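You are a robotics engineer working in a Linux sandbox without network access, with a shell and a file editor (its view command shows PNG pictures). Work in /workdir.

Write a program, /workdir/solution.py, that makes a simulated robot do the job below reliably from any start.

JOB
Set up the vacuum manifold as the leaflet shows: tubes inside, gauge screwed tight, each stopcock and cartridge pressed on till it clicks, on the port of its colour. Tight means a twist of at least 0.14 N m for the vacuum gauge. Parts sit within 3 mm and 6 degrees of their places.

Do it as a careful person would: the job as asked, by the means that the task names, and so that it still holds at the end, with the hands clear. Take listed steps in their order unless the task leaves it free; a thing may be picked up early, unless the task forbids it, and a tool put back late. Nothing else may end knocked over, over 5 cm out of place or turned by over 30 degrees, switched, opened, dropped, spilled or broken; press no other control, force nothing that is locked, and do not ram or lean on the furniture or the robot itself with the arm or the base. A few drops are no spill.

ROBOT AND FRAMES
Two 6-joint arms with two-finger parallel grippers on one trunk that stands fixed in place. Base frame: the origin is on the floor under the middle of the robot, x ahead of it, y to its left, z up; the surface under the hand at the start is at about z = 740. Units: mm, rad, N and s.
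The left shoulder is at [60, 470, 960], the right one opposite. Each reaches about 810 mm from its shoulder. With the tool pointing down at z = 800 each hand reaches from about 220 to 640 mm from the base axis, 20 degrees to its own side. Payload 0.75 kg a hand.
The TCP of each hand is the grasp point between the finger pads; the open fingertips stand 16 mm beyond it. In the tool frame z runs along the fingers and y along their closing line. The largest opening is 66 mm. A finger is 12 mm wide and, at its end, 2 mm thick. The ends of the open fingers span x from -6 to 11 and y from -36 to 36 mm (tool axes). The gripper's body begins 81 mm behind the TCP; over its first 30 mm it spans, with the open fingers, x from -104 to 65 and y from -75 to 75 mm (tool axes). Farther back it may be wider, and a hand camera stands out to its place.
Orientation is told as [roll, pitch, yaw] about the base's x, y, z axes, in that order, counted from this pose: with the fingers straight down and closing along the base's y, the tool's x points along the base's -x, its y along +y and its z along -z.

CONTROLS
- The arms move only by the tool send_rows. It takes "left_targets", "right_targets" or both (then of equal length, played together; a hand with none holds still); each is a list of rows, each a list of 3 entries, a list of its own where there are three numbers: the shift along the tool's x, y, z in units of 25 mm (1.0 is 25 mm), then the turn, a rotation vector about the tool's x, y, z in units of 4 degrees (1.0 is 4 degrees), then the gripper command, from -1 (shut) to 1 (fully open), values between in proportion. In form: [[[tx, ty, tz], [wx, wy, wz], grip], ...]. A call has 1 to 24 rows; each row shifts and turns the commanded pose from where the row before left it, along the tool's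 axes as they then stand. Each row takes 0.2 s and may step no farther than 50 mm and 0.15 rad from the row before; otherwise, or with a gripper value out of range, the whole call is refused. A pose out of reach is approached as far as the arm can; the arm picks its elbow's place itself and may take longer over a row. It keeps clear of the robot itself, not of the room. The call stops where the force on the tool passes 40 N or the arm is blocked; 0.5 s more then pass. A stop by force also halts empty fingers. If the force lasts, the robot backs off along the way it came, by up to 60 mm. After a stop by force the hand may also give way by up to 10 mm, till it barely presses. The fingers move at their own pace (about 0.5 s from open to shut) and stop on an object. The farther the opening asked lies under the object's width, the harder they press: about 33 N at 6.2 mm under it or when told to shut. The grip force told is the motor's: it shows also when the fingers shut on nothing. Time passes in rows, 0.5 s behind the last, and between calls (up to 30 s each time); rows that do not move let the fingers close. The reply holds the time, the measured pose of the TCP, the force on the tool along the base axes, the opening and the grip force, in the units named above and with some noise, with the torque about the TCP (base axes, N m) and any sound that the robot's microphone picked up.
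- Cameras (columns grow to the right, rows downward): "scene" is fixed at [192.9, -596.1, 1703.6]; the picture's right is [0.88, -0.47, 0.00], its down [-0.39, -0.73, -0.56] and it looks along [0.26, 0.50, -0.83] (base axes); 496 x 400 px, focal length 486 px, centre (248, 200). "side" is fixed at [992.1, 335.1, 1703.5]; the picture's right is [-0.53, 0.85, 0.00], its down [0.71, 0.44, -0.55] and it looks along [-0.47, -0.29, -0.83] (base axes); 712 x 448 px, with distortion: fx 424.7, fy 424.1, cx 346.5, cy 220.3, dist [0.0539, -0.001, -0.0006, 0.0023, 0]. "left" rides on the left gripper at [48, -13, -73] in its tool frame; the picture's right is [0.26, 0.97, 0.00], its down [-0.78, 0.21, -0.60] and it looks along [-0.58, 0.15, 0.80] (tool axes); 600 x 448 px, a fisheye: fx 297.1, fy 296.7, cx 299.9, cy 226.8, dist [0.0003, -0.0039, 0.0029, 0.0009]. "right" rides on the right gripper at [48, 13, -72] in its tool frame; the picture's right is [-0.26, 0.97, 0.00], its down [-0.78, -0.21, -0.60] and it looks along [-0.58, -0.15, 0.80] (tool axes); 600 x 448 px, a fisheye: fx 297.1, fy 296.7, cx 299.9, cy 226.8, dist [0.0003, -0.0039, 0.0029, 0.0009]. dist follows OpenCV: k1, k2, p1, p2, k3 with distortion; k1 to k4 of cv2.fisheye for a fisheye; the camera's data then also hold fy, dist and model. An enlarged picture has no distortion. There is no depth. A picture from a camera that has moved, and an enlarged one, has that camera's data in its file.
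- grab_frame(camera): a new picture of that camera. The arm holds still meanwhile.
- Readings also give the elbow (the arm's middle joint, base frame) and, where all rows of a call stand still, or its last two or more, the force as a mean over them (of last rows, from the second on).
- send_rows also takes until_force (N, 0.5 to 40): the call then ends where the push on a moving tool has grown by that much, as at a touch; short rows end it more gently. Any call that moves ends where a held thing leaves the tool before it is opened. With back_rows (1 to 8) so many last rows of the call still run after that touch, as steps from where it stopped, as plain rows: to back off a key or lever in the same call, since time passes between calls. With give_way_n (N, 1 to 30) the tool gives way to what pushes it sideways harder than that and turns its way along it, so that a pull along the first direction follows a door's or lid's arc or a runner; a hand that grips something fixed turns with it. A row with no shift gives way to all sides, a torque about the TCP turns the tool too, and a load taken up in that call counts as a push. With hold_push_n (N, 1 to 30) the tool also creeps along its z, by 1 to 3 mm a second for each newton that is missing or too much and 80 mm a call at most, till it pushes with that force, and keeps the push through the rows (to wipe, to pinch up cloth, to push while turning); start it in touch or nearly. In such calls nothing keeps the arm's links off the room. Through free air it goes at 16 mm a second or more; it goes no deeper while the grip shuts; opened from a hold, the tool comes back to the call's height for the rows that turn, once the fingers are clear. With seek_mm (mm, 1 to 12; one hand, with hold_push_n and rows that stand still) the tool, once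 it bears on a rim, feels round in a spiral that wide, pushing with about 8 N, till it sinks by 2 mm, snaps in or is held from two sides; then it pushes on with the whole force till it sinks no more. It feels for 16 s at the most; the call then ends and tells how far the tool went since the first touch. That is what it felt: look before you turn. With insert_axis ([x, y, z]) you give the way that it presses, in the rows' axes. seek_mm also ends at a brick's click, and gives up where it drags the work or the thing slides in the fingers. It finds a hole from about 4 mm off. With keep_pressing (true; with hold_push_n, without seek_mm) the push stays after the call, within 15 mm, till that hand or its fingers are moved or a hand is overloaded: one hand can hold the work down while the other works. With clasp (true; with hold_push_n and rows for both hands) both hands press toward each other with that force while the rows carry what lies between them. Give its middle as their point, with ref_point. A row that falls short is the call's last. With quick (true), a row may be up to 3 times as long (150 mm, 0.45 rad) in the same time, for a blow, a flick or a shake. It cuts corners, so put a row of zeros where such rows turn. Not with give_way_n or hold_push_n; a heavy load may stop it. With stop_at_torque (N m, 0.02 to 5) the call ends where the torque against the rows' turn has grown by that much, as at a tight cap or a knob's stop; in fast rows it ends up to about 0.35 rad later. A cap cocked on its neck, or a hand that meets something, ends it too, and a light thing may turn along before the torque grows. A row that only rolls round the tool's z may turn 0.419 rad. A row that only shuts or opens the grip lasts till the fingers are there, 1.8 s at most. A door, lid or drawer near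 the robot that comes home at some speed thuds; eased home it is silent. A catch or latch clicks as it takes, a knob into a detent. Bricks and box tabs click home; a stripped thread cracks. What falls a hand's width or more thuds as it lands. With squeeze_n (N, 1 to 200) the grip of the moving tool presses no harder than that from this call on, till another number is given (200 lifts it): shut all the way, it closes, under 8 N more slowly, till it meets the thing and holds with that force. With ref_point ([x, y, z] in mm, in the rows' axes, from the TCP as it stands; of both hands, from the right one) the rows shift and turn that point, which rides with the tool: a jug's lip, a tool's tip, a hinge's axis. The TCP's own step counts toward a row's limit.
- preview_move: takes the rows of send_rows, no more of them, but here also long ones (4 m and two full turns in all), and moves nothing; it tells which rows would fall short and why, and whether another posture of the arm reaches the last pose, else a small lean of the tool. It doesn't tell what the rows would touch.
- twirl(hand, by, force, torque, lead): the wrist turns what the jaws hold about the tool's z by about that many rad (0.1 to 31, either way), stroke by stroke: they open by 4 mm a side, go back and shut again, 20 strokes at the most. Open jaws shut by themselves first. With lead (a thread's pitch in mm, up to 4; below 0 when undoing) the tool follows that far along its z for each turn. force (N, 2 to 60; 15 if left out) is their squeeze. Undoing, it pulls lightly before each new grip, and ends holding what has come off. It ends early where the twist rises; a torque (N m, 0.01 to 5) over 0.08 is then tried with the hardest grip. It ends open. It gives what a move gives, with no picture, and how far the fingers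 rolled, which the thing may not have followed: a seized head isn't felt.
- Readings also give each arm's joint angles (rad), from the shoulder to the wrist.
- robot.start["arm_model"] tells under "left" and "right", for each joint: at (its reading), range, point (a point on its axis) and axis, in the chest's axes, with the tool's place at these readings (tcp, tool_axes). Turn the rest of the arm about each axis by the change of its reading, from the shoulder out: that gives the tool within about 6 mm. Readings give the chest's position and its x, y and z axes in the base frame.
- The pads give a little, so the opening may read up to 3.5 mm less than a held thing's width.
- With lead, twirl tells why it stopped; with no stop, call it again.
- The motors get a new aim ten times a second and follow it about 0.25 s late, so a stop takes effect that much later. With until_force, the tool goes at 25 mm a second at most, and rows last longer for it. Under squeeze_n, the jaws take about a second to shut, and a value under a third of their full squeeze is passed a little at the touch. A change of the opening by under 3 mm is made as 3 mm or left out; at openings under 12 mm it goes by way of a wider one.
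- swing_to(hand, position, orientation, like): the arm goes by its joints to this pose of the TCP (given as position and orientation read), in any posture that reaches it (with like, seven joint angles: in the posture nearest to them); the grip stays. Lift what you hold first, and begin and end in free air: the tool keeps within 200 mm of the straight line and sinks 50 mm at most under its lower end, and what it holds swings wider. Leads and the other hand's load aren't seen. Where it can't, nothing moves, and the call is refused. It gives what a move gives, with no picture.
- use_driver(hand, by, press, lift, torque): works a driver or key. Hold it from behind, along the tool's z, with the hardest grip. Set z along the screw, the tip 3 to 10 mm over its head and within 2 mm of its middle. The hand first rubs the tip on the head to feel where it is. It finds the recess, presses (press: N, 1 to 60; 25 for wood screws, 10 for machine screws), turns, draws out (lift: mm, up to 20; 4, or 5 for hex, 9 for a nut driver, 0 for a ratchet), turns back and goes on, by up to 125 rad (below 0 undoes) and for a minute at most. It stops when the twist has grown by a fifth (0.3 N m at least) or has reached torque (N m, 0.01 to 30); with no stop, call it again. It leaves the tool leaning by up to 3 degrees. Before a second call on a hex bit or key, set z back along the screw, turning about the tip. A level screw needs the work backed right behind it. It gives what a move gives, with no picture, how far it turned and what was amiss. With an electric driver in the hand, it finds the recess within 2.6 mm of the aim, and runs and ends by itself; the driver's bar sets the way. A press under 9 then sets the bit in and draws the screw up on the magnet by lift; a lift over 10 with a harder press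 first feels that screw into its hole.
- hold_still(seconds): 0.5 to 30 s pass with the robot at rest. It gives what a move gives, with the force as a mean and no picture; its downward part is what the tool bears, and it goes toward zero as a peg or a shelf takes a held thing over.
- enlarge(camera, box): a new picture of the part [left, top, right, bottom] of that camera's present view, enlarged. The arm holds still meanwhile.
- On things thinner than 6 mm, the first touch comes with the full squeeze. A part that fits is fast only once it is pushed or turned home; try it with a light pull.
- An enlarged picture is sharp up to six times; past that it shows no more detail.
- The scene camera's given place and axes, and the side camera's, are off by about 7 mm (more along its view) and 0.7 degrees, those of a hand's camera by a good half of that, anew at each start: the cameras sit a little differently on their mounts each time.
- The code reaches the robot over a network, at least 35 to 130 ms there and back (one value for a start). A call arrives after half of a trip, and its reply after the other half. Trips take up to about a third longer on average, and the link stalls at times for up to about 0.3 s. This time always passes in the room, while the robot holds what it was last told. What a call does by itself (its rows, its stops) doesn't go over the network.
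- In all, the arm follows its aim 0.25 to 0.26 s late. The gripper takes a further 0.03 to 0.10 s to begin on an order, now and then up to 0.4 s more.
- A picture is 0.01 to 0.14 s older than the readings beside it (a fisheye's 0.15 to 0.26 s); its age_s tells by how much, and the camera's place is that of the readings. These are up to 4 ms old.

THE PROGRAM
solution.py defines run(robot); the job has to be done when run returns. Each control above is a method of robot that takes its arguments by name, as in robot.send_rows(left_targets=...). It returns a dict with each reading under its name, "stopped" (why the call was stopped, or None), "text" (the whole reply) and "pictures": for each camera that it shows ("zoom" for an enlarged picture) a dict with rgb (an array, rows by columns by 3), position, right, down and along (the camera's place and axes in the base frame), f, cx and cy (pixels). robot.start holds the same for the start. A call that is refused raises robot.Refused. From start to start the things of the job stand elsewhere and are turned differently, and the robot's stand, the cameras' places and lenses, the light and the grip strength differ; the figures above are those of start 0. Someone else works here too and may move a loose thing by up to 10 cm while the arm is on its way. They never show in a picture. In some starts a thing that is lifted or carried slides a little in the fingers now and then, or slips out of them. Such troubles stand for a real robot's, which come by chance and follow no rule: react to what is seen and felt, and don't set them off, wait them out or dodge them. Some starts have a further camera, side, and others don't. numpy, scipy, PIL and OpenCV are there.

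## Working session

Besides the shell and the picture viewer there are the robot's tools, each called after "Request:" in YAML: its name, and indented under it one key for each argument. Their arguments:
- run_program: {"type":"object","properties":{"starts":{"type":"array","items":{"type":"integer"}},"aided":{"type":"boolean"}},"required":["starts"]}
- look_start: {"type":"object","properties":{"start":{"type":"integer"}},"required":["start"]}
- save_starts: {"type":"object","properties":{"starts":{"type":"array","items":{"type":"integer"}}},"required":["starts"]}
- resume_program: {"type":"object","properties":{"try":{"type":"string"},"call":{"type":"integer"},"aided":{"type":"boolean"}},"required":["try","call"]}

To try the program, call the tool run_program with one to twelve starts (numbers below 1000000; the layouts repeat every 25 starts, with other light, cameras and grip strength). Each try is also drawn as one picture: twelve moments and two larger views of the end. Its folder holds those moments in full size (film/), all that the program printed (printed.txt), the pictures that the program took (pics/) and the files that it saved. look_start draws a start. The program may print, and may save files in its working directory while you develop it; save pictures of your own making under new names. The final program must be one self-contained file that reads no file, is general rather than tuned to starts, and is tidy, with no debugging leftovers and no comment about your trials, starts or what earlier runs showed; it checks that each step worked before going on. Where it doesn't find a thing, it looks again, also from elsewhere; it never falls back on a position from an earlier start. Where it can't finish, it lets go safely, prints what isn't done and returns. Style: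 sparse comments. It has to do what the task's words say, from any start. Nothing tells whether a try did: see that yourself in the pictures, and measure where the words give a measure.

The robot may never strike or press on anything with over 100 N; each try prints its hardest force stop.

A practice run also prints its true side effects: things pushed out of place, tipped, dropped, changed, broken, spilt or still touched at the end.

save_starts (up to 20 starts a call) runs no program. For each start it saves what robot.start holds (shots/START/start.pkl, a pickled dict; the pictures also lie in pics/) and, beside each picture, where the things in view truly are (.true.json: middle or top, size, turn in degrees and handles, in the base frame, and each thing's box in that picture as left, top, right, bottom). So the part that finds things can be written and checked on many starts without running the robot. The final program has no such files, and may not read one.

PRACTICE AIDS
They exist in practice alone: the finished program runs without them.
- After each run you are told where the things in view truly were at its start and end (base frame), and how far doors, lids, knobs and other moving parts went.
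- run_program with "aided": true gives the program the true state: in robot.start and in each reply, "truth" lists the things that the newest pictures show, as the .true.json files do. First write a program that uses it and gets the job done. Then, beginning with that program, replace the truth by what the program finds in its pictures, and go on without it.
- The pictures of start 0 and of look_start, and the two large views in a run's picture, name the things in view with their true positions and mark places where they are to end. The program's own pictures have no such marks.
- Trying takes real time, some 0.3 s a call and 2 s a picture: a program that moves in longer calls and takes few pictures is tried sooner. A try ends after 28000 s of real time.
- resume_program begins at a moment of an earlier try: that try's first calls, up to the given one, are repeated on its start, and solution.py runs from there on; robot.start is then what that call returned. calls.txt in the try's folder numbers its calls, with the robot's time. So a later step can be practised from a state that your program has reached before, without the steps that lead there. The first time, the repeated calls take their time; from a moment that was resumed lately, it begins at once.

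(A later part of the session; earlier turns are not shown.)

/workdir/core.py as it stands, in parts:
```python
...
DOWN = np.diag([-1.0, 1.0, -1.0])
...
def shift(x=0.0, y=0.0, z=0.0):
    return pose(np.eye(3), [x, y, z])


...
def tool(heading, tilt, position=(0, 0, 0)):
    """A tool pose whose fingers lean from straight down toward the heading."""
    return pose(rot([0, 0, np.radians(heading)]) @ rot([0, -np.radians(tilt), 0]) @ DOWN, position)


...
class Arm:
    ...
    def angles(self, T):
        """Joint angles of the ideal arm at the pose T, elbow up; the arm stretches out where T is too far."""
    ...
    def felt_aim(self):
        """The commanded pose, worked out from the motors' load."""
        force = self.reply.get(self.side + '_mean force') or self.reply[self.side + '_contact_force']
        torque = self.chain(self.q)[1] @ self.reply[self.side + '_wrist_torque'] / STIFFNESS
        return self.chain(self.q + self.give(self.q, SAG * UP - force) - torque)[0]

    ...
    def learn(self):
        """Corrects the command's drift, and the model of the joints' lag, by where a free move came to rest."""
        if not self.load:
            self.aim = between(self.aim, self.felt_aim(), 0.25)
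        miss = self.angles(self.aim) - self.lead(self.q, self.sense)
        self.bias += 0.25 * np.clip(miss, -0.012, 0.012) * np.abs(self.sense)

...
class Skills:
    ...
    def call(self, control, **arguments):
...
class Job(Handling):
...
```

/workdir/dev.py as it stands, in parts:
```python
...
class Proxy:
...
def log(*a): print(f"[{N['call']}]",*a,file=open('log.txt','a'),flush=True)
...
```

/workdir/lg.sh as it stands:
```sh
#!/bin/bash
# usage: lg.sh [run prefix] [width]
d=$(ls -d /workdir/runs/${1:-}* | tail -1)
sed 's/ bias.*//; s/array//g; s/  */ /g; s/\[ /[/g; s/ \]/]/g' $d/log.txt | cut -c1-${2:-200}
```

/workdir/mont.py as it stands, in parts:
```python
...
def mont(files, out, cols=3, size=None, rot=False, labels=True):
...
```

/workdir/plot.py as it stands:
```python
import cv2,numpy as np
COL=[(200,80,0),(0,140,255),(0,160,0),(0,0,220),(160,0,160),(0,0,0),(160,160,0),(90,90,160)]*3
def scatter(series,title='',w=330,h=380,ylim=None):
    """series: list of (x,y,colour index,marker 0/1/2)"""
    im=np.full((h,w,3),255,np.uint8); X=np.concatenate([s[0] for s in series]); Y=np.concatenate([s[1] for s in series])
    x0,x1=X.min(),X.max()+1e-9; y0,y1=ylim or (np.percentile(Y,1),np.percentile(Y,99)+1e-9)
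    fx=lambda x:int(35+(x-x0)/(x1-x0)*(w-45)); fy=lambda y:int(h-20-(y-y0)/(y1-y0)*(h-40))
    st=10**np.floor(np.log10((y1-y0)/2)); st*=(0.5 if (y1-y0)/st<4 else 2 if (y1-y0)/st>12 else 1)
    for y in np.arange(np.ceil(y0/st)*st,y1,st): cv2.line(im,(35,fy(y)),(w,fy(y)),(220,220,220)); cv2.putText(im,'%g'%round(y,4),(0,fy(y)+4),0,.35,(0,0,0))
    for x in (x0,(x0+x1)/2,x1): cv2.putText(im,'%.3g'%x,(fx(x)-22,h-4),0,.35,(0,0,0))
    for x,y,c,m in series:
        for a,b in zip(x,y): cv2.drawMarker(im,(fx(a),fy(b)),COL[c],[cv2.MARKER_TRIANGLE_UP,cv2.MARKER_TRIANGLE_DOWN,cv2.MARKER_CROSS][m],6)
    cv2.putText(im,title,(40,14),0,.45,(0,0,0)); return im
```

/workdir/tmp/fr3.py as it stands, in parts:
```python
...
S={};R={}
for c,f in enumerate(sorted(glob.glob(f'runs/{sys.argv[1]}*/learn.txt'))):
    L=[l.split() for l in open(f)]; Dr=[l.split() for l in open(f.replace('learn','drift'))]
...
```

View /workdir/tmp/a.png

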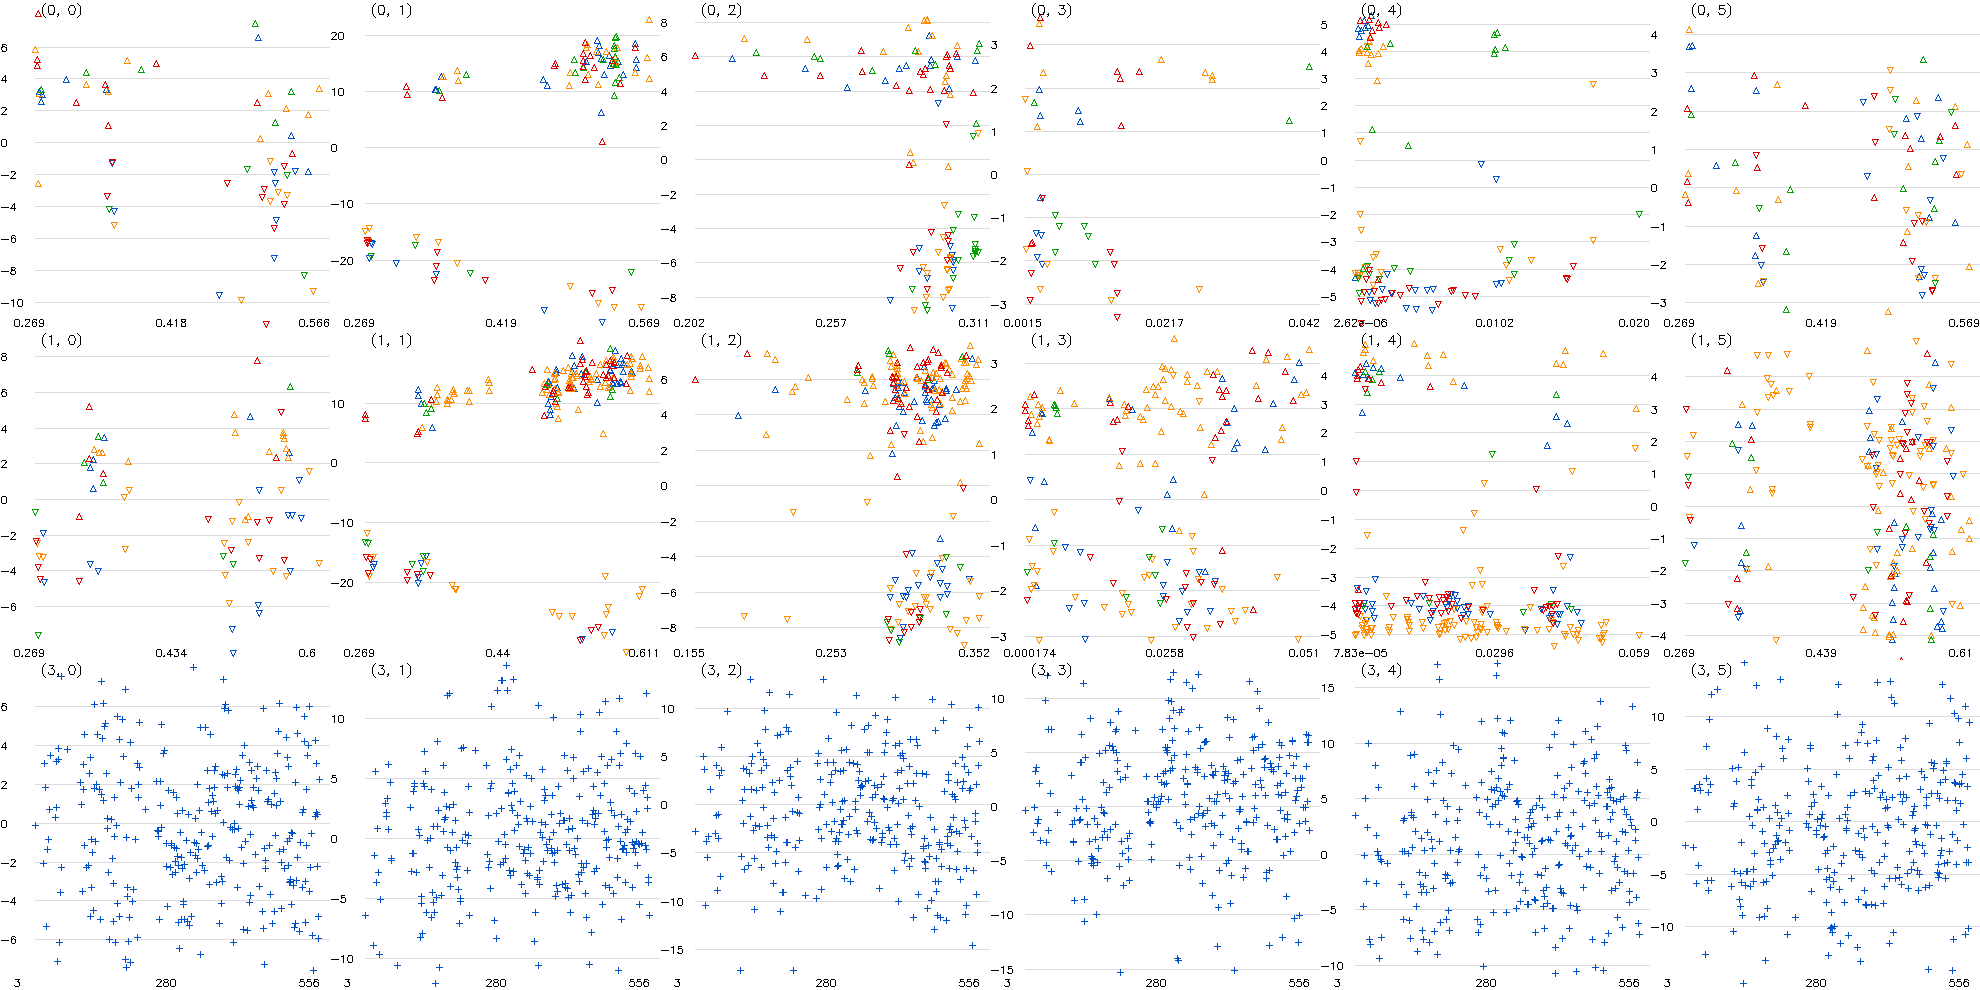

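```bash
cd /workdir; python3 - <<'EOF'
import numpy as np
np.set_printoptions(precision=1,suppress=True,linewidth=200)
L=[l.split() for l in open('runs/023_start2/drift.txt')]
p=None
for l in L:
    if l[1]=='right' and 426<=int(l[0])<=503:
        a=np.array(l[4:],float); q=a[:6]
        print(l[0],'dq',np.round((q-(p if p is not None else q))*1000).astype(int),'pos',a[6:9],'rot',a[9:12]*1000,'j',a[12:18]*1000); p=q
EOF
sed -n '492,497p' runs/023_start2/calls.txt | cut -c1-400
```

```text
426 dq [0 0 0 0 0 0] pos [-0.4  1.6  0.9] rot [-0.4  5.9  1.3] j [  0.8   5.6 -11.7   3.    9.8   2.6]
427 dq [-604   58 -109 -382  322 1243] pos [-1.1 -0.7  0.6] rot [-7.2  1.4  3.1] j [ 1.8 -2.4  2.2 -6.5  3.7 -0.2]
430 dq [ -318   234   -35   558  -107 -2157] pos [ 0.1 -1.7  1.8] rot [-5.1  0.3 -6.1] j [-1.6 -4.6  0.4 -5.7  0.8  8. ]
432 dq [  3   5  16   5 -21  -8] pos [0.5 0.6 1.2] rot [-3.5 -6.8 -5.8] j [  2.3  -6.6   6.8  -1.5 -10.5   4.3]
433 dq [  0  66  15  17 -59 -47] pos [ 0.9 -5.1 -0. ] rot [ -2.4  -1.7 -12.6] j [-9.  -2.1  3.3 -1.4 -4.7  2.3]
435 dq [ 0  0  1  0 -1  0] pos [-1.5  0.7 -2.7] rot [-4.9  0.7  6.8] j [ 2.9  1.2  6.1 -4.2 -5.  -4.9]
436 dq [  1 -46 -27 -18  70  43] pos [ 0.7  0.4 -0.7] rot [-3.  -1.7 11.4] j [ 1.7  5.8 -9.3 -4.1  5.6 -6.4]
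439 dq [1208  -86 -369 -554 -177 1908] pos [-0.2 -0.7  6.7] rot [13.6  5.4  0. ] j [ -3.3 -10.5  -0.2  11.6  -0.2  -2.9]
442 dq [  1  -1  82  -8 -76   3] pos [-7.5  1.  -2.7] rot [ 0.2  1.1 14.8] j [ 10.6  -7.8  22.7   3.5 -14.8  -4.5]
445 dq [ -3   3 -15  -1  10  -2] pos [ 1.4 -1.6 -2.9] rot [-4.8  9.1 -5.2] j [-4.5  2.   3.2  6.4  2.5  0.6]
446 dq [  0  -1  13  -1 -16   1] pos [ 2.3 -1.4 -1.8] rot [-5.3  8.1 -6.6] j [-5.4  4.3 -4.6  5.2  8.1  1. ]
447 dq [  1   1   9  -2 -18  -1] pos [-2.8  2.5  0.6] rot [ 3.4 -5.   9.4] j [ 5.9  2.3 -4.3 -1.4 -3.  -3.9]
448 dq [-1  9  0  3  0 -2] pos [ 3.3 -1.5  0.2] rot [-0.1  6.5 -7. ] j [-7.3  1.1 -3.5  6.5  4.9 -0.8]
449 dq [ 0  0 -3  0  6  1] pos [ 0.7 -0.7  3.3] rot [ 0.5  0.5 -2.8] j [-1.3 -2.8 -5.8 -0.2  8.4  1.5]
450 dq [ 0  0 -5  0  6 -1] pos [ 1.  -0.4  0.8] rot [-2.   1.5 -1.6] j [-1.9  1.7 -6.6  1.   7.3 -0.7]
451 dq [   0    2 -161    3  163   -2] pos [ 0.7 -1.3 -0.1] rot [-6.3  3.6 -0.8] j [-2.3  2.1 -6.   2.1 11.  -1.9]
453 dq [-622  -55  644 -591 -278 1341] pos [-1.   1.1  0.5] rot [-1.4 -0.1  5.5] j [ 2.7 -2.5  3.2 -1.  -1.1 -2.2]
455 dq [-2 18 -3  2 -4 -1] pos [ 0.4  2.  -0.5] rot [ 4.7  4.6 -2.8] j [  1.1   5.5 -10.8  10.6   5.6  -4.7]
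456 dq [  0  61  18 -46 -64  68] pos [ 0.1  1.5 -0.2] rot [1.6 2.1 3.7] j [ 1.2  2.  -4.2  5.5  0.3 -6.6]
458 dq [ 0  1 -4  8  2 -5] pos [-0.8 -0.5 -4.8] rot [-1.9 11.6 -3.9] j [-1.1 10.5 -5.4  9.1  4.3 -5. ]
459 dq [  0 -59 -20  44  65 -62] pos [ 0.8 -1.4 -1.6] rot [ 3.   1.8 -6.7] j [-3.7  3.5 -1.4  2.4 -1.2  3.1]
461 dq [  588   -97  -364   596   130 -1382] pos [-0.7  0.7 -1.2] rot [-4.8  6.9 -3.1] j [ 1.   6.8 -9.9  1.8 10.3  4.8]
464 dq [ -5   0  77  -1 -78  -5] pos [ 1.6 -1.9 -0.3] rot [ 3.8  3.2 -3.8] j [-5.2 -5.5 10.9  5.7 -7.7 -2.3]
467 dq [ 3  6 -2 -5  0  5] pos [ 1.9 -1.1  0.2] rot [ 0.   6.3 -8.5] j [-4.5  0.6 -2.6  3.6  4.5  4.2]
468 dq [  1   1   8   5 -14  -6] pos [-1.   1.8  1.6] rot [0.8 2.5 3.5] j [  1.6   4.6 -13.    4.3   8.6  -3. ]
469 dq [  0   1  14   0 -20   1] pos [-1.5  0.9 -8.9] rot [-9.2  1.5  7.9] j [  2.6  11.4   7.6   1.  -10.1  -6.3]
470 dq [0 7 0 0 3 0] pos [0.1 1.  5.3] rot [ 9.8  0.4 -1. ] j [-0.6 -3.9 -7.9  4.4  3.  -0.3]
471 dq [ 1  1 -3 -5  5  2] pos [0.5 0.1 3.2] rot [-1.3 -5.1  0.2] j [ 0.9 -0.8 -9.  -6.1  8.9  1.5]
472 dq [ 1  1 -5 -6  5  3] pos [-0.3  0.3  1.7] rot [-2.4 -4.8  1. ] j [ 2.3 -0.2 -5.6 -6.6  6.1  2.3]
473 dq [   1  -13 -135   -1  151   -2] pos [-1.6  1.  -0.2] rot [-6.3  0.6  3.5] j [  3.6   6.  -11.5  -1.7  11.5  -0.4]
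475 dq [-943  -50  603 -413 -353  952] pos [1.1 3.3 2. ] rot [ 0.1  0.5 11.2] j [  4.7  -0.1  -8.    7.7   5.3 -14.1]
477 dq [  0   4  16 -24 -16  27] pos [ 2.5 -0.7  3.9] rot [-4.8 -9.5  7.8] j [-1.5 -4.1 -4.2 -5.9 -1.7 -6.1]
478 dq [  1  71  19 -62 -76  82] pos [1.6 2.3 2.5] rot [-5.7 -7.8  5. ] j [  6.2  -1.6  -3.9 -12.8   2.    9.3]
480 dq [ -2   1   0  20   2 -25] pos [1.3 0.1 1.3] rot [-2.   3.2 -5.6] j [  1.1   3.  -11.7   4.   13.7  -1.2]
481 dq [ 0  0  0  2 -2 -1] pos [ 0.5 -0.7 -2.2] rot [ 2.8  3.3 -7.2] j [-2.   6.5 -4.7  3.6  1.6  2.7]
482 dq [ -1 -63 -22  56  75 -65] pos [ 1.9 -1.6  0.8] rot [  6.2  -4.1 -11.2] j [-4.4  2.3 -6.4  3.4  0.2  5.7]
485 dq [  898   -15  -511   448   385 -1020] pos [ 0.2 -0.1  0.2] rot [ 8.1  2.3 -6. ] j [ -1.4  -4.6   8.8   3.2 -10.4   5.1]
488 dq [ -2  12  47   2 -58  -4] pos [ 2.1  0.3 -0.9] rot [ 4.5 -1.6 -7.1] j [-2.3  1.9  1.3 -2.1 -8.   5.6]
491 dq [ 0  1  0 -1 -1  1] pos [-1.   2.7 -0.8] rot [-2.4 -2.4  5. ] j [  4.4   8.9 -12.   -3.    4.3  -0.4]
492 dq [ 0 -1 11 -1 -1  0] pos [-1.4  0.5  3.1] rot [ 2.  -2.8  1.3] j [ 3.4 -3.3 -4.  -3.   4.3  2.6]
493 dq [-1 -1  5  7 -4 -5] pos [ 0.  -0.4  1.8] rot [-0.6 -0.2  3.2] j [-0.9 -1.7 -3.3  1.9  5.6 -4.8]
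494 dq [ 0  1 -2 -3  2  2] pos [ 0.3 -1.  -1.7] rot [-4.2  3.2  2.2] j [-2.2  1.   2.5  3.7  1.7 -5.3]
495 dq [ 1 -1  0 -2 -8  2] pos [-1.6  0.9  5.9] rot [13.1 -7.3  6.4] j [  2.9 -11.    3.1   1.1  -7.1  -4.1]
496 dq [ -1   0  17   3 -12  -4] pos [-0.6 -0.1 -3.1] rot [-5.5 10.3 -3.4] j [-0.8  6.1 -2.6  5.9  6.   2.2]
497 dq [ -1   1   5   1 -11  -2] pos [ 1.1 -0.1 -4.8] rot [-9.5  7.1  0.7] j [-3.1 11.6 -6.6  4.6  6.7 -5. ]
498 dq [ 1  9 -2 -2  4  4] pos [ 1.9 -0.3 -2.7] rot [-6.2  0.9 -0.1] j [-3.   7.  -4.2 -0.4  3.1 -3.2]
499 dq [ 0 -1  1  0  0  0] pos [ 1.  -1.   0.6] rot [-0.6  4.6 -6.4] j [-2.9 -0.3 -2.3  2.2  5.1  3.7]
500 dq [-3  0  1  5  3 -3] pos [ 1.2 -1.  -0.6] rot [-2.4  6.6 -3.4] j [-4.2  2.  -2.9  5.7  6.  -1.7]
501 dq [  -3   -8 -104   -3  137    5] pos [-0.7 -1.5  0.1] rot [-0.4 -0.2  2. ] j [-0.5 -6.8 10.3  1.  -3.3 -2.8]
503 dq [-936    3  508  355 -433 -804] pos [-0.9 -1.6 -0.5] rot [-5.7  5.6 -4.7] j [ -0.5  -1.    1.1 -12.1   3.8  13. ]
492 964.8 s send_rows
493 966.0 s send_rows
494 967.2 s send_rows
495 968.4 s send_rows
496 970.3 s send_rows
497 972.1 s send_rows
```

```bash
cd /workdir; cat > tmp/fr4.py <<'EOF'
import numpy as np,glob,sys,pickle
sys.path.insert(0,'/workdir')
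from core import *
from plot import scatter; from mont import mont
S={}
for c,f in enumerate(sorted(glob.glob(f'runs/{sys.argv[1]}*/learn.txt'))):
    L=[l.split() for l in open(f)]; Dr=[l.split() for l in open(f.replace('learn','drift'))]
    dm={tuple(l[4:10]):np.array(l[16:22],float) for l in Dr}
    Ls=[l for l in L if l[0]=='right']
    D=np.array([[float(x) for x in l[1:]] for l in Ls]); d=np.array([dm[tuple(l[2:8])] for l in Ls])*1000
    load,q,s,m=D[:,0],D[:,1:7],D[:,7:13],D[:,13:19]*1000
    for j in range(6):
        for sg,mk in((1,0),(-1,1),(0,2)):
            kk=s[:,j]==sg; S.setdefault(j,[]).append((m[kk,j],(m+d)[kk,j],mk,mk))
mont([scatter(S[k],str(k),w=520,h=420) for k in sorted(S)],'tmp/a.png',3)
EOF
python3 tmp/fr4.py 023
```

```text
(no output)
```

View /workdir/tmp/a.png

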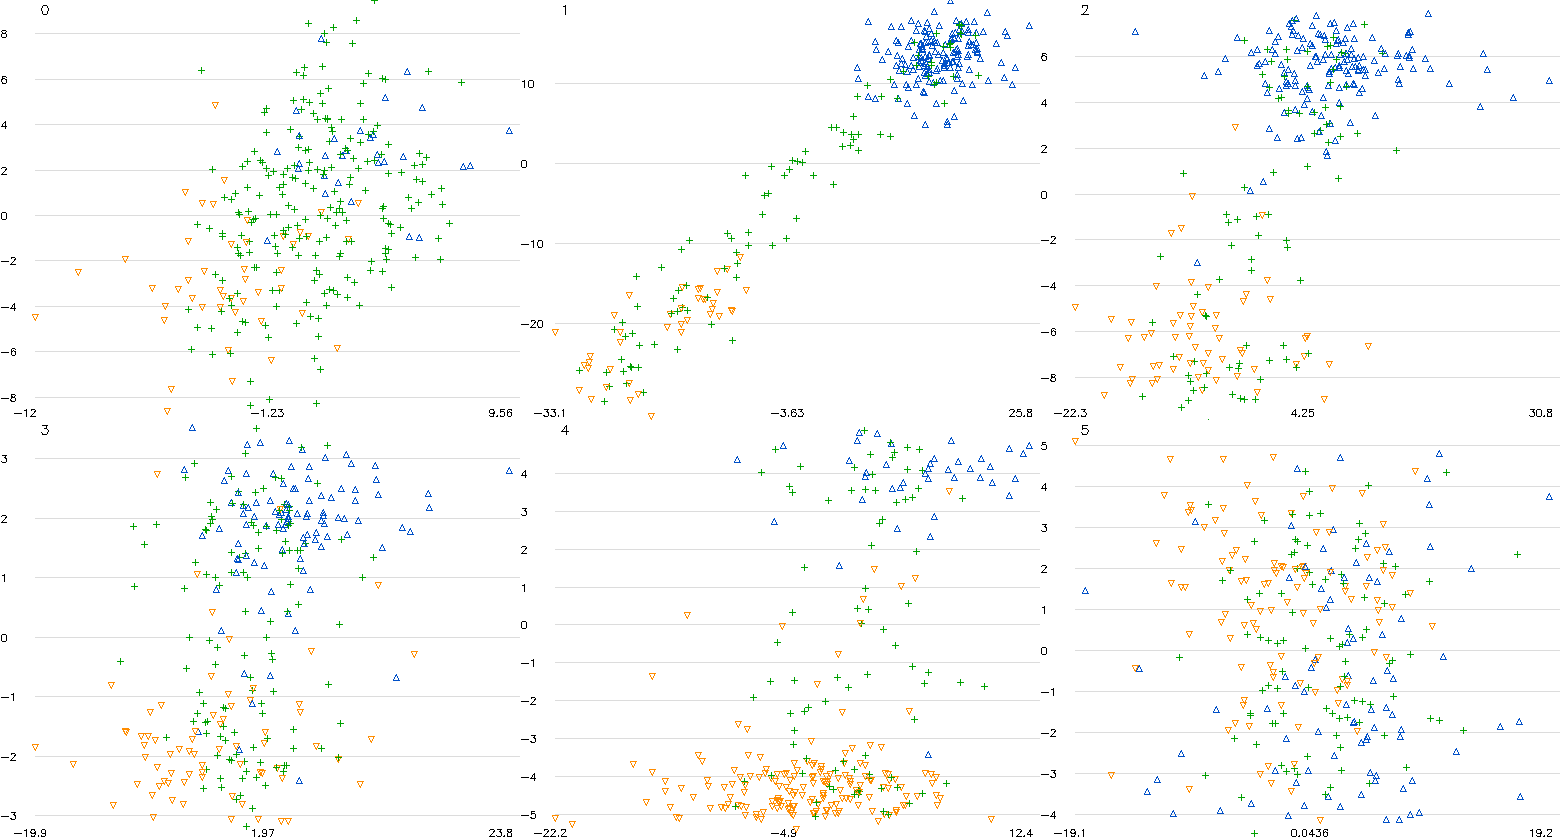

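```bash
cd /workdir; cat > solution.py <<'EOF'
import sys; sys.path.insert(0,'/workdir')
from dev import *
def run(robot):
    job=Job(Proxy(robot)); arm=job.right
    T=tool(40,25,[400,-100,1000]); a=Rotation.from_matrix(T[:3,:3]@DOWN).as_euler('xyz')
    job.call('swing_to',hand='left',position=[330,420,990],orientation=[0,0,0],like=[0,0,0,1.7,0,1.4,0])
    job.call('swing_to',hand='right',position=list(T[:3,3]),orientation=list(a),like=[0,0,0,1.7,0,1.4,0]); arm.aim=T
    def go(name,rows):
        r=job.call('send_rows',right_targets=rows)
        e=(arm.q-arm.angles(T))*1000; f=(arm.angles(arm.felt_aim())-arm.angles(T))*1000
        log(name,r['right_position'],r['right_orientation'],r['right_joint angles'],'q',e,'felt',f)
    Z=[[0,0,0],[0,0,0],1]
    for i in range(3): go('still',[Z]*2)
    for n in (0,1,6):
        for i in range(5): go('updown%d'%n,[[[0,0,-.6],[0,0,0],1]]*2+[Z]+[[[0,0,.2],[0,0,0],1]]*6+[Z]*n)
    for i in range(3): go('still',[Z]*2)
    for i in range(4):
        job.call('send_rows',right_targets=[[[0,0,-.6],[0,0,0],1]]*2); go('split',[[[0,0,.2],[0,0,0],1]]*6+[Z])
    for i in range(4):
        go('slow',[[[0,0,-.6],[0,0,0],1]]*2+[Z]+[[[0,0,.06],[0,0,0],1]]*20+[Z])
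    for i in range(4):
        go('fast',[[[0,0,-.6],[0,0,0],1]]*2+[Z]+[[[0,0,1.2],[0,0,0],1]]+[Z])
    for i in range(12):
        T=T@shift(z=1); go('mm',[[[0,0,.04],[0,0,0],1],Z])
EOF
```

```text
(no output)
```

Request:
run_program:
  starts: [2]

```text
start 2: the program ran to its end; ended at 104 s after 51 calls; force stops 0; side effects: none; picture: runs/024_start2/film.png
truly, at the start (base frame, mm): manifold tank middle [473.0, 26.0, 793.0], turned -81.0 degrees; tube carrier middle [389.0, 352.0, 786.0], turned -68.0 degrees; manifold lid middle [635.0, 360.0, 763.0], turned -90.0 degrees; collection tube middle [690.0, -227.0, 787.0], turned -101.0 degrees; collection tube middle [682.0, -266.0, 787.0], turned -101.0 degrees; collection tube middle [674.0, -306.0, 787.0], turned -101.0 degrees; collection tube middle [666.0, -345.0, 787.0], turned -101.0 degrees; collection tube middle [658.0, -384.0, 787.0], turned -101.0 degrees; red stopcock middle [396.0, -243.0, 764.0], turned -79.0 degrees; red cartridge middle [575.0, -374.0, 782.0], turned -85.0 degrees; yellow stopcock middle [411.0, -321.0, 764.0], turned -79.0 degrees; yellow cartridge middle [566.0, -255.0, 782.0], turned -85.0 degrees; green stopcock middle [381.0, -164.0, 764.0], turned -79.0 degrees; green cartridge middle [579.0, -414.0, 782.0], turned -85.0 degrees; blue stopcock middle [388.0, -204.0, 764.0], turned -79.0 degrees; blue cartridge middle [572.0, -334.0, 782.0], turned -85.0 degrees
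truly, at the end (base frame, mm): manifold tank middle [473.0, 26.0, 793.0], turned -81.0 degrees; tube carrier middle [389.0, 352.0, 786.0], turned -68.0 degrees; manifold lid middle [635.0, 360.0, 763.0], turned -90.0 degrees; collection tube middle [690.0, -227.0, 787.0], turned -101.0 degrees; collection tube middle [682.0, -266.0, 787.0], turned -101.0 degrees; collection tube middle [674.0, -306.0, 787.0], turned -101.0 degrees; collection tube middle [666.0, -345.0, 787.0], turned -101.0 degrees; collection tube middle [658.0, -384.0, 787.0], turned -101.0 degrees; red stopcock middle [396.0, -243.0, 764.0], turned -79.0 degrees; red cartridge middle [575.0, -374.0, 782.0], turned -85.0 degrees; yellow stopcock middle [411.0, -321.0, 764.0], turned -79.0 degrees; yellow cartridge middle [566.0, -255.0, 782.0], turned -85.0 degrees; green stopcock middle [381.0, -164.0, 764.0], turned -79.0 degrees; green cartridge middle [579.0, -414.0, 782.0], turned -85.0 degrees; blue stopcock middle [388.0, -204.0, 764.0], turned -79.0 degrees; blue cartridge middle [572.0, -334.0, 782.0], turned -85.0 degrees
```

```bash
cd /workdir; ./lg.sh 024 200
```

```text
[3] still [398.1, -103.6, 992.7] [0.0, -0.415, 0.693] [0.852, 0.227, 0.0, 1.555, -0.079, 0.951, 0.19] q [-2.7 3.5 13.8 2.7 3.8 1.7] felt [0.3 -4.9 -0.3 -0.1 -0.9 -2.]
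[4] still [398.2, -103.4, 992.9] [0.0, -0.415, 0.693] [0.852, 0.229, 0.0, 1.555, -0.079, 0.949, 0.19] q [-2.6 4.1 12.3 2.7 4.8 1.8] felt [-0.4 -5.6 -1.1 0.2 0.5 -1.4]
[5] still [398.3, -103.2, 993.0] [0.0, -0.415, 0.693] [0.852, 0.229, 0.0, 1.555, -0.079, 0.949, 0.19] q [-2.4 4.8 11.1 2.7 5.4 1.9] felt [1.3 -4.7 -1.7 -0.1 1. -2.3]
[6] updown0 [398.7, -101.1, 997.5] [0.0, -0.428, 0.698] [0.853, 0.225, 0.0, 1.546, -0.079, 0.951, 0.187] q [0.1 0.6 5.3 1.5 2.3 -0.3] felt [0.4 -11.9 2.1 0.2 -2.3 -4.]
[7] updown0 [397.9, -101.3, 997.8] [0.0, -0.428, 0.7] [0.855, 0.223, 0.0, 1.55, -0.079, 0.949, 0.187] q [0.8 -1.9 7.9 2.1 2.2 -1.8] felt [-1.1 -13.6 6.4 1.4 -2.5 -3.3]
[8] updown0 [399.0, -100.6, 996.9] [0.0, -0.428, 0.7] [0.853, 0.227, 0.0, 1.546, -0.079, 0.948, 0.187] q [-0.1 2.8 4.2 2.5 1.1 -2.8] felt [-1. -7.2 2.7 1.2 -3.6 -4.4]
[9] updown0 [398.1, -100.4, 995.5] [-0.002, -0.422, 0.7] [0.855, 0.23, 0.0, 1.546, -0.08, 0.951, 0.187] q [2.4 5.7 3.1 0.1 5.7 1.] felt [1.7 -4.1 -4.3 -1.4 0.6 -0.7]
[10] updown0 [398.0, -100.6, 994.3] [-0.002, -0.417, 0.702] [0.855, 0.232, 0.0, 1.545, -0.08, 0.953, 0.187] q [1.6 8.4 2. 2.6 8.9 -3.] felt [1.3 1.1 -7.4 0.2 3.9 -5.8]
[11] updown1 [398.3, -100.4, 996.6] [-0.002, -0.424, 0.7] [0.855, 0.229, 0.0, 1.545, -0.08, 0.953, 0.187] q [2.2 4.3 1.9 -0.1 6.3 0.7] felt [-2.5 -5.5 -3. -0.1 1.5 1.1]
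[12] updown1 [399.2, -100.2, 997.6] [-0.002, -0.426, 0.7] [0.855, 0.229, 0.0, 1.541, -0.08, 0.953, 0.187] q [1. 5. -1.9 0.2 7.4 -0.7] felt [0.9 -0.7 -3.3 -1.1 2.2 -3.4]
[13] updown1 [399.0, -101.3, 996.5] [-0.002, -0.426, 0.701] [0.853, 0.227, 0.0, 1.546, -0.08, 0.949, 0.185] q [-0.5 2.5 5.4 1.2 2.4 -3.3] felt [-1.9 -7.2 2. 1.3 -2.5 -4.5]
[14] updown1 [397.9, -100.2, 995.0] [-0.001, -0.42, 0.701] [0.857, 0.23, 0.0, 1.546, -0.08, 0.951, 0.187] q [2.3 7. 2.4 2.3 6.8 -1.3] felt [2. -1.5 -5.6 -0.1 1.8 -2.9]
[15] updown1 [399.2, -100.4, 996.1] [-0.002, -0.426, 0.698] [0.853, 0.23, 0.0, 1.545, -0.08, 0.949, 0.187] q [1.1 5.6 2.4 -1.1 2.7 2.3] felt [1.1 0.1 -0.8 -0.9 -1.9 0.3]
[16] updown6 [399.6, -100.6, 996.7] [-0.002, -0.426, 0.7] [0.853, 0.23, 0.0, 1.543, -0.08, 0.949, 0.185] q [-0.3 5.5 0.5 0.7 4.4 -2.] felt [-3. -2.6 -1.3 0.5 -0.5 -2.2]
[17] updown6 [398.9, -100.4, 996.6] [-0.002, -0.424, 0.702] [0.855, 0.23, 0.0, 1.543, -0.08, 0.951, 0.185] q [0.7 5.5 0.2 1.7 6.5 -3.5] felt [-1.2 -2.1 -3.5 1. 2.1 -3.7]
[18] updown6 [399.3, -100.9, 997.0] [-0.004, -0.426, 0.702] [0.853, 0.229, 0.0, 1.543, -0.08, 0.951, 0.183] q [0.3 4. 1.6 -1. 5.1 -2.3] felt [-0.3 -4.4 -1.2 -1.2 0.4 -2.5]
[19] updown6 [398.8, -99.9, 995.4] [-0.004, -0.424, 0.703] [0.855, 0.23, 0.0, 1.543, -0.08, 0.949, 0.185] q [2.4 7.5 1.4 -1.3 3.8 -0.9] felt [0.5 -1.6 -3.7 -1.7 -1.4 -0.8]
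[20] updown6 [397.9, -100.3, 997.7] [-0.001, -0.428, 0.702] [0.857, 0.225, 0.0, 1.545, -0.08, 0.951, 0.187] q [2.5 0.6 4.6 1.1 3.1 -1.6] felt [2.7 -7.5 3.1 -0.1 -1.4 -2.8]
[21] still [397.9, -100.4, 997.4] [-0.002, -0.426, 0.702] [0.857, 0.225, 0.0, 1.545, -0.08, 0.951, 0.187] q [2.6 1.7 3.4 0.3 5.3 -0.9] felt [3.9 -7.3 1.5 -1. 0.7 -1.3]
[22] still [398.1, -100.5, 996.8] [-0.002, -0.426, 0.702] [0.857, 0.227, 0.0, 1.546, -0.08, 0.951, 0.187] q [2.1 2.3 4.6 0.4 3.5 -1.4] felt [1.5 -6.2 1. -1.4 -0.7 -3.6]
[23] still [398.1, -100.6, 996.5] [-0.002, -0.426, 0.702] [0.857, 0.227, 0.0, 1.546, -0.08, 0.951, 0.187] q [2. 2.3 5.7 0.5 2.4 -1.5] felt [2.1 -6.5 1.1 -0.4 -2. -1.1]
[25] split [397.6, -100.7, 995.6] [-0.004, -0.421, 0.702] [0.857, 0.229, 0.0, 1.545, -0.08, 0.955, 0.187] q [3.3 4.4 4.3 -1.5 7.1 0.9] felt [0.7 -2.6 -3.8 -2.5 2.5 0.4]
[27] split [398.9, -100.2, 997.8] [-0.001, -0.428, 0.7] [0.855, 0.227, 0.0, 1.543, -0.08, 0.951, 0.188] q [1.2 3. 0.8 0.8 4.5 -0.8] felt [-1.1 -3.9 -0.3 -0.5 -0.5 -2.8]
[29] split [398.8, -100.6, 996.0] [-0.004, -0.422, 0.703] [0.855, 0.229, 0.0, 1.545, -0.08, 0.951, 0.185] q [1.2 6.4 0.4 -0.1 7.7 -2.9] felt [-1.9 -3. -7. -0.1 4.1 -2.3]
[31] split [398.6, -100.7, 997.7] [-0.002, -0.428, 0.702] [0.855, 0.225, 0.0, 1.545, -0.08, 0.951, 0.185] q [1. 1.2 3.7 0.6 3.4 -2.6] felt [-2. -10.4 1.4 -1.2 -1.2 -4.3]
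[32] slow [398.6, -100.7, 997.4] [-0.002, -0.426, 0.702] [0.855, 0.227, 0.0, 1.545, -0.08, 0.953, 0.187] q [0.9 2.5 2.3 1.2 5.5 -3.1] felt [0.4 -7.9 -0.6 1. 0.1 -3.1]
[33] slow [398.2, -100.0, 997.9] [-0.002, -0.428, 0.702] [0.855, 0.227, 0.0, 1.543, -0.08, 0.951, 0.187] q [2.9 2. 1.9 -0.2 4.6 -0.5] felt [1.9 -4.7 0.8 -1.1 -0.1 -1.4]
[34] slow [399.2, -100.8, 997.3] [-0.002, -0.427, 0.7] [0.853, 0.227, 0.0, 1.545, -0.08, 0.951, 0.187] q [0.1 3.2 2. 0.3 4.2 -1.4] felt [-3.1 -6.7 -1.5 0.3 -0.8 -1.8]
[35] slow [398.5, -100.2, 997.4] [-0.002, -0.427, 0.7] [0.855, 0.227, 0.0, 1.545, -0.08, 0.949, 0.187] q [2.3 3.1 1.8 -0.8 4.7 1.2] felt [0.2 -7.9 -0. -1.9 -0.6 0.8]
[36] fast [398.5, -100.6, 998.4] [-0.002, -0.427, 0.7] [0.855, 0.225, 0.0, 1.543, -0.08, 0.953, 0.187] q [1.7 1.4 0.7 -0.3 7.4 0.2] felt [-0.1 -4.9 -0.1 -1.5 2.9 -1.4]
[37] fast [398.4, -100.6, 996.3] [-0.001, -0.428, 0.702] [0.855, 0.225, 0.0, 1.55, -0.08, 0.946, 0.187] q [1.1 1.9 7.5 1.6 -1.2 -2.8] felt [-1.6 -3.5 7.5 0.5 -6.3 -2.8]
[38] fast [397.6, -100.6, 997.7] [-0.001, -0.428, 0.702] [0.857, 0.223, 0.0, 1.548, -0.08, 0.949, 0.187] q [2.5 -0.8 6.5 1. 2.5 -1.5] felt [-1.6 -8.1 6.2 -0.1 -2.3 -2.9]
[39] fast [397.1, -100.6, 996.0] [-0.004, -0.42, 0.702] [0.857, 0.227, 0.0, 1.546, -0.08, 0.955, 0.187] q [4.3 3.9 3.5 -1.7 9.5 1.8] felt [1.5 -4.9 -5.5 -3. 4.6 1.6]
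[40] mm [398.1, -100.9, 995.2] [-0.004, -0.422, 0.702] [0.855, 0.229, 0.0, 1.546, -0.08, 0.951, 0.187] q [2.3 2.8 5.2 -1.2 6.7 -0.2] felt [5.4 -6.6 -2.7 -2.7 1.6 -1.8]
[41] mm [398.6, -100.7, 993.3] [-0.004, -0.419, 0.702] [0.855, 0.234, 0.0, 1.546, -0.08, 0.949, 0.187] q [1.7 5.3 4.2 -0.3 8.2 -1.2] felt [0.3 -2.3 -6.2 -1.6 4.2 -4.2]
[42] mm [399.2, -99.9, 992.8] [-0.003, -0.42, 0.701] [0.855, 0.236, 0.0, 1.546, -0.08, 0.946, 0.187] q [1.8 6.4 1.5 0.2 8.7 -0.6] felt [-1.5 -2.8 -4.6 -0.3 3.6 -2.6]
[43] mm [399.3, -99.6, 992.2] [-0.001, -0.422, 0.701] [0.855, 0.237, 0.0, 1.546, -0.08, 0.942, 0.187] q [1.5 4.5 3.7 2.3 6. -2.1] felt [-0.1 -1.4 -2.5 0.4 0.9 -5.]
[44] mm [399.5, -99.7, 991.2] [-0.003, -0.42, 0.701] [0.855, 0.239, 0.0, 1.546, -0.08, 0.942, 0.187] q [1.9 4.7 3.3 0.2 8.7 -0.5] felt [0.1 -7. -5. -1. 3.2 -2.6]
[45] mm [399.8, -99.1, 990.8] [-0.001, -0.422, 0.701] [0.855, 0.241, 0.0, 1.546, -0.08, 0.939, 0.187] q [1.7 3.8 3.3 2.3 7.1 -2.] felt [2.9 -7.4 -3.8 1.7 1.7 -1.6]
[46] mm [400.1, -99.1, 989.7] [-0.003, -0.42, 0.701] [0.855, 0.243, 0.0, 1.546, -0.08, 0.939, 0.187] q [2.1 4.5 2.4 0.1 9.7 -0.4] felt [1.9 -4.1 -5.5 -1.1 4.4 -3.8]
[47] mm [401.0, -98.3, 988.8] [-0.002, -0.424, 0.702] [0.855, 0.244, 0.0, 1.548, -0.08, 0.934, 0.187] q [1.5 4.8 3.1 1.2 4.5 -2.4] felt [1.1 -4.5 -1.4 0.2 -0.6 -3.6]
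[48] mm [401.1, -98.4, 988.6] [-0.002, -0.424, 0.702] [0.853, 0.244, 0.0, 1.548, -0.08, 0.932, 0.187] q [1.3 2.9 3.4 1.4 6. -2.8] felt [2.4 -8.7 -2.7 1.1 1.8 -4.]
[49] mm [401.4, -98.2, 986.7] [-0.002, -0.422, 0.702] [0.853, 0.248, 0.0, 1.548, -0.08, 0.93, 0.187] q [1.1 4.5 3.9 1.8 5.9 -3.1] felt [-4.1 -3.9 -2.4 0.1 1.2 -6.3]
[50] mm [401.9, -97.9, 986.6] [-0.002, -0.426, 0.7] [0.853, 0.25, 0.0, 1.548, -0.08, 0.925, 0.187] q [1.5 2.3 5.4 -0.3 2.8 0.3] felt [-0.1 -5. 3. -0.8 -1.5 -1.]
[51] mm [402.2, -97.8, 984.3] [-0.004, -0.42, 0.7] [0.853, 0.253, 0.0, 1.55, -0.08, 0.925, 0.187] q [1.8 6.3 2.8 -1.6 7.8 1.4] felt [2. -4.1 -5.6 -2.6 4.4 -1.1]
```

```bash
cd /workdir; ls; wc -l src/*.py dev.py; cat build.sh; ls runs | tail -8
```

```text
__pycache__
ba.py
build.sh
core.py
dev.py
kin.py
lg.sh
models.py
mont.py
pics
plot.py
runs
shots
solution.py
src
start0
t.py
t2.py
tmp
vis.py
  102 src/a_geometry.py
  210 src/b_shapes.py
  167 src/c_vision.py
  150 src/d_arm.py
  104 src/e_room.py
  255 src/f_skills.py
  478 src/g_job.py
  128 dev.py
 1594 total
#!/bin/bash
cd /workdir && cat src/[a-g]_*.py > core.py && python3 -m pyflakes core.py 2>/dev/null; python3 -c "import core"
020_start0
021_start0
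022_start0
023_start1
023_start2
023_start3
023_start4
024_start2
```

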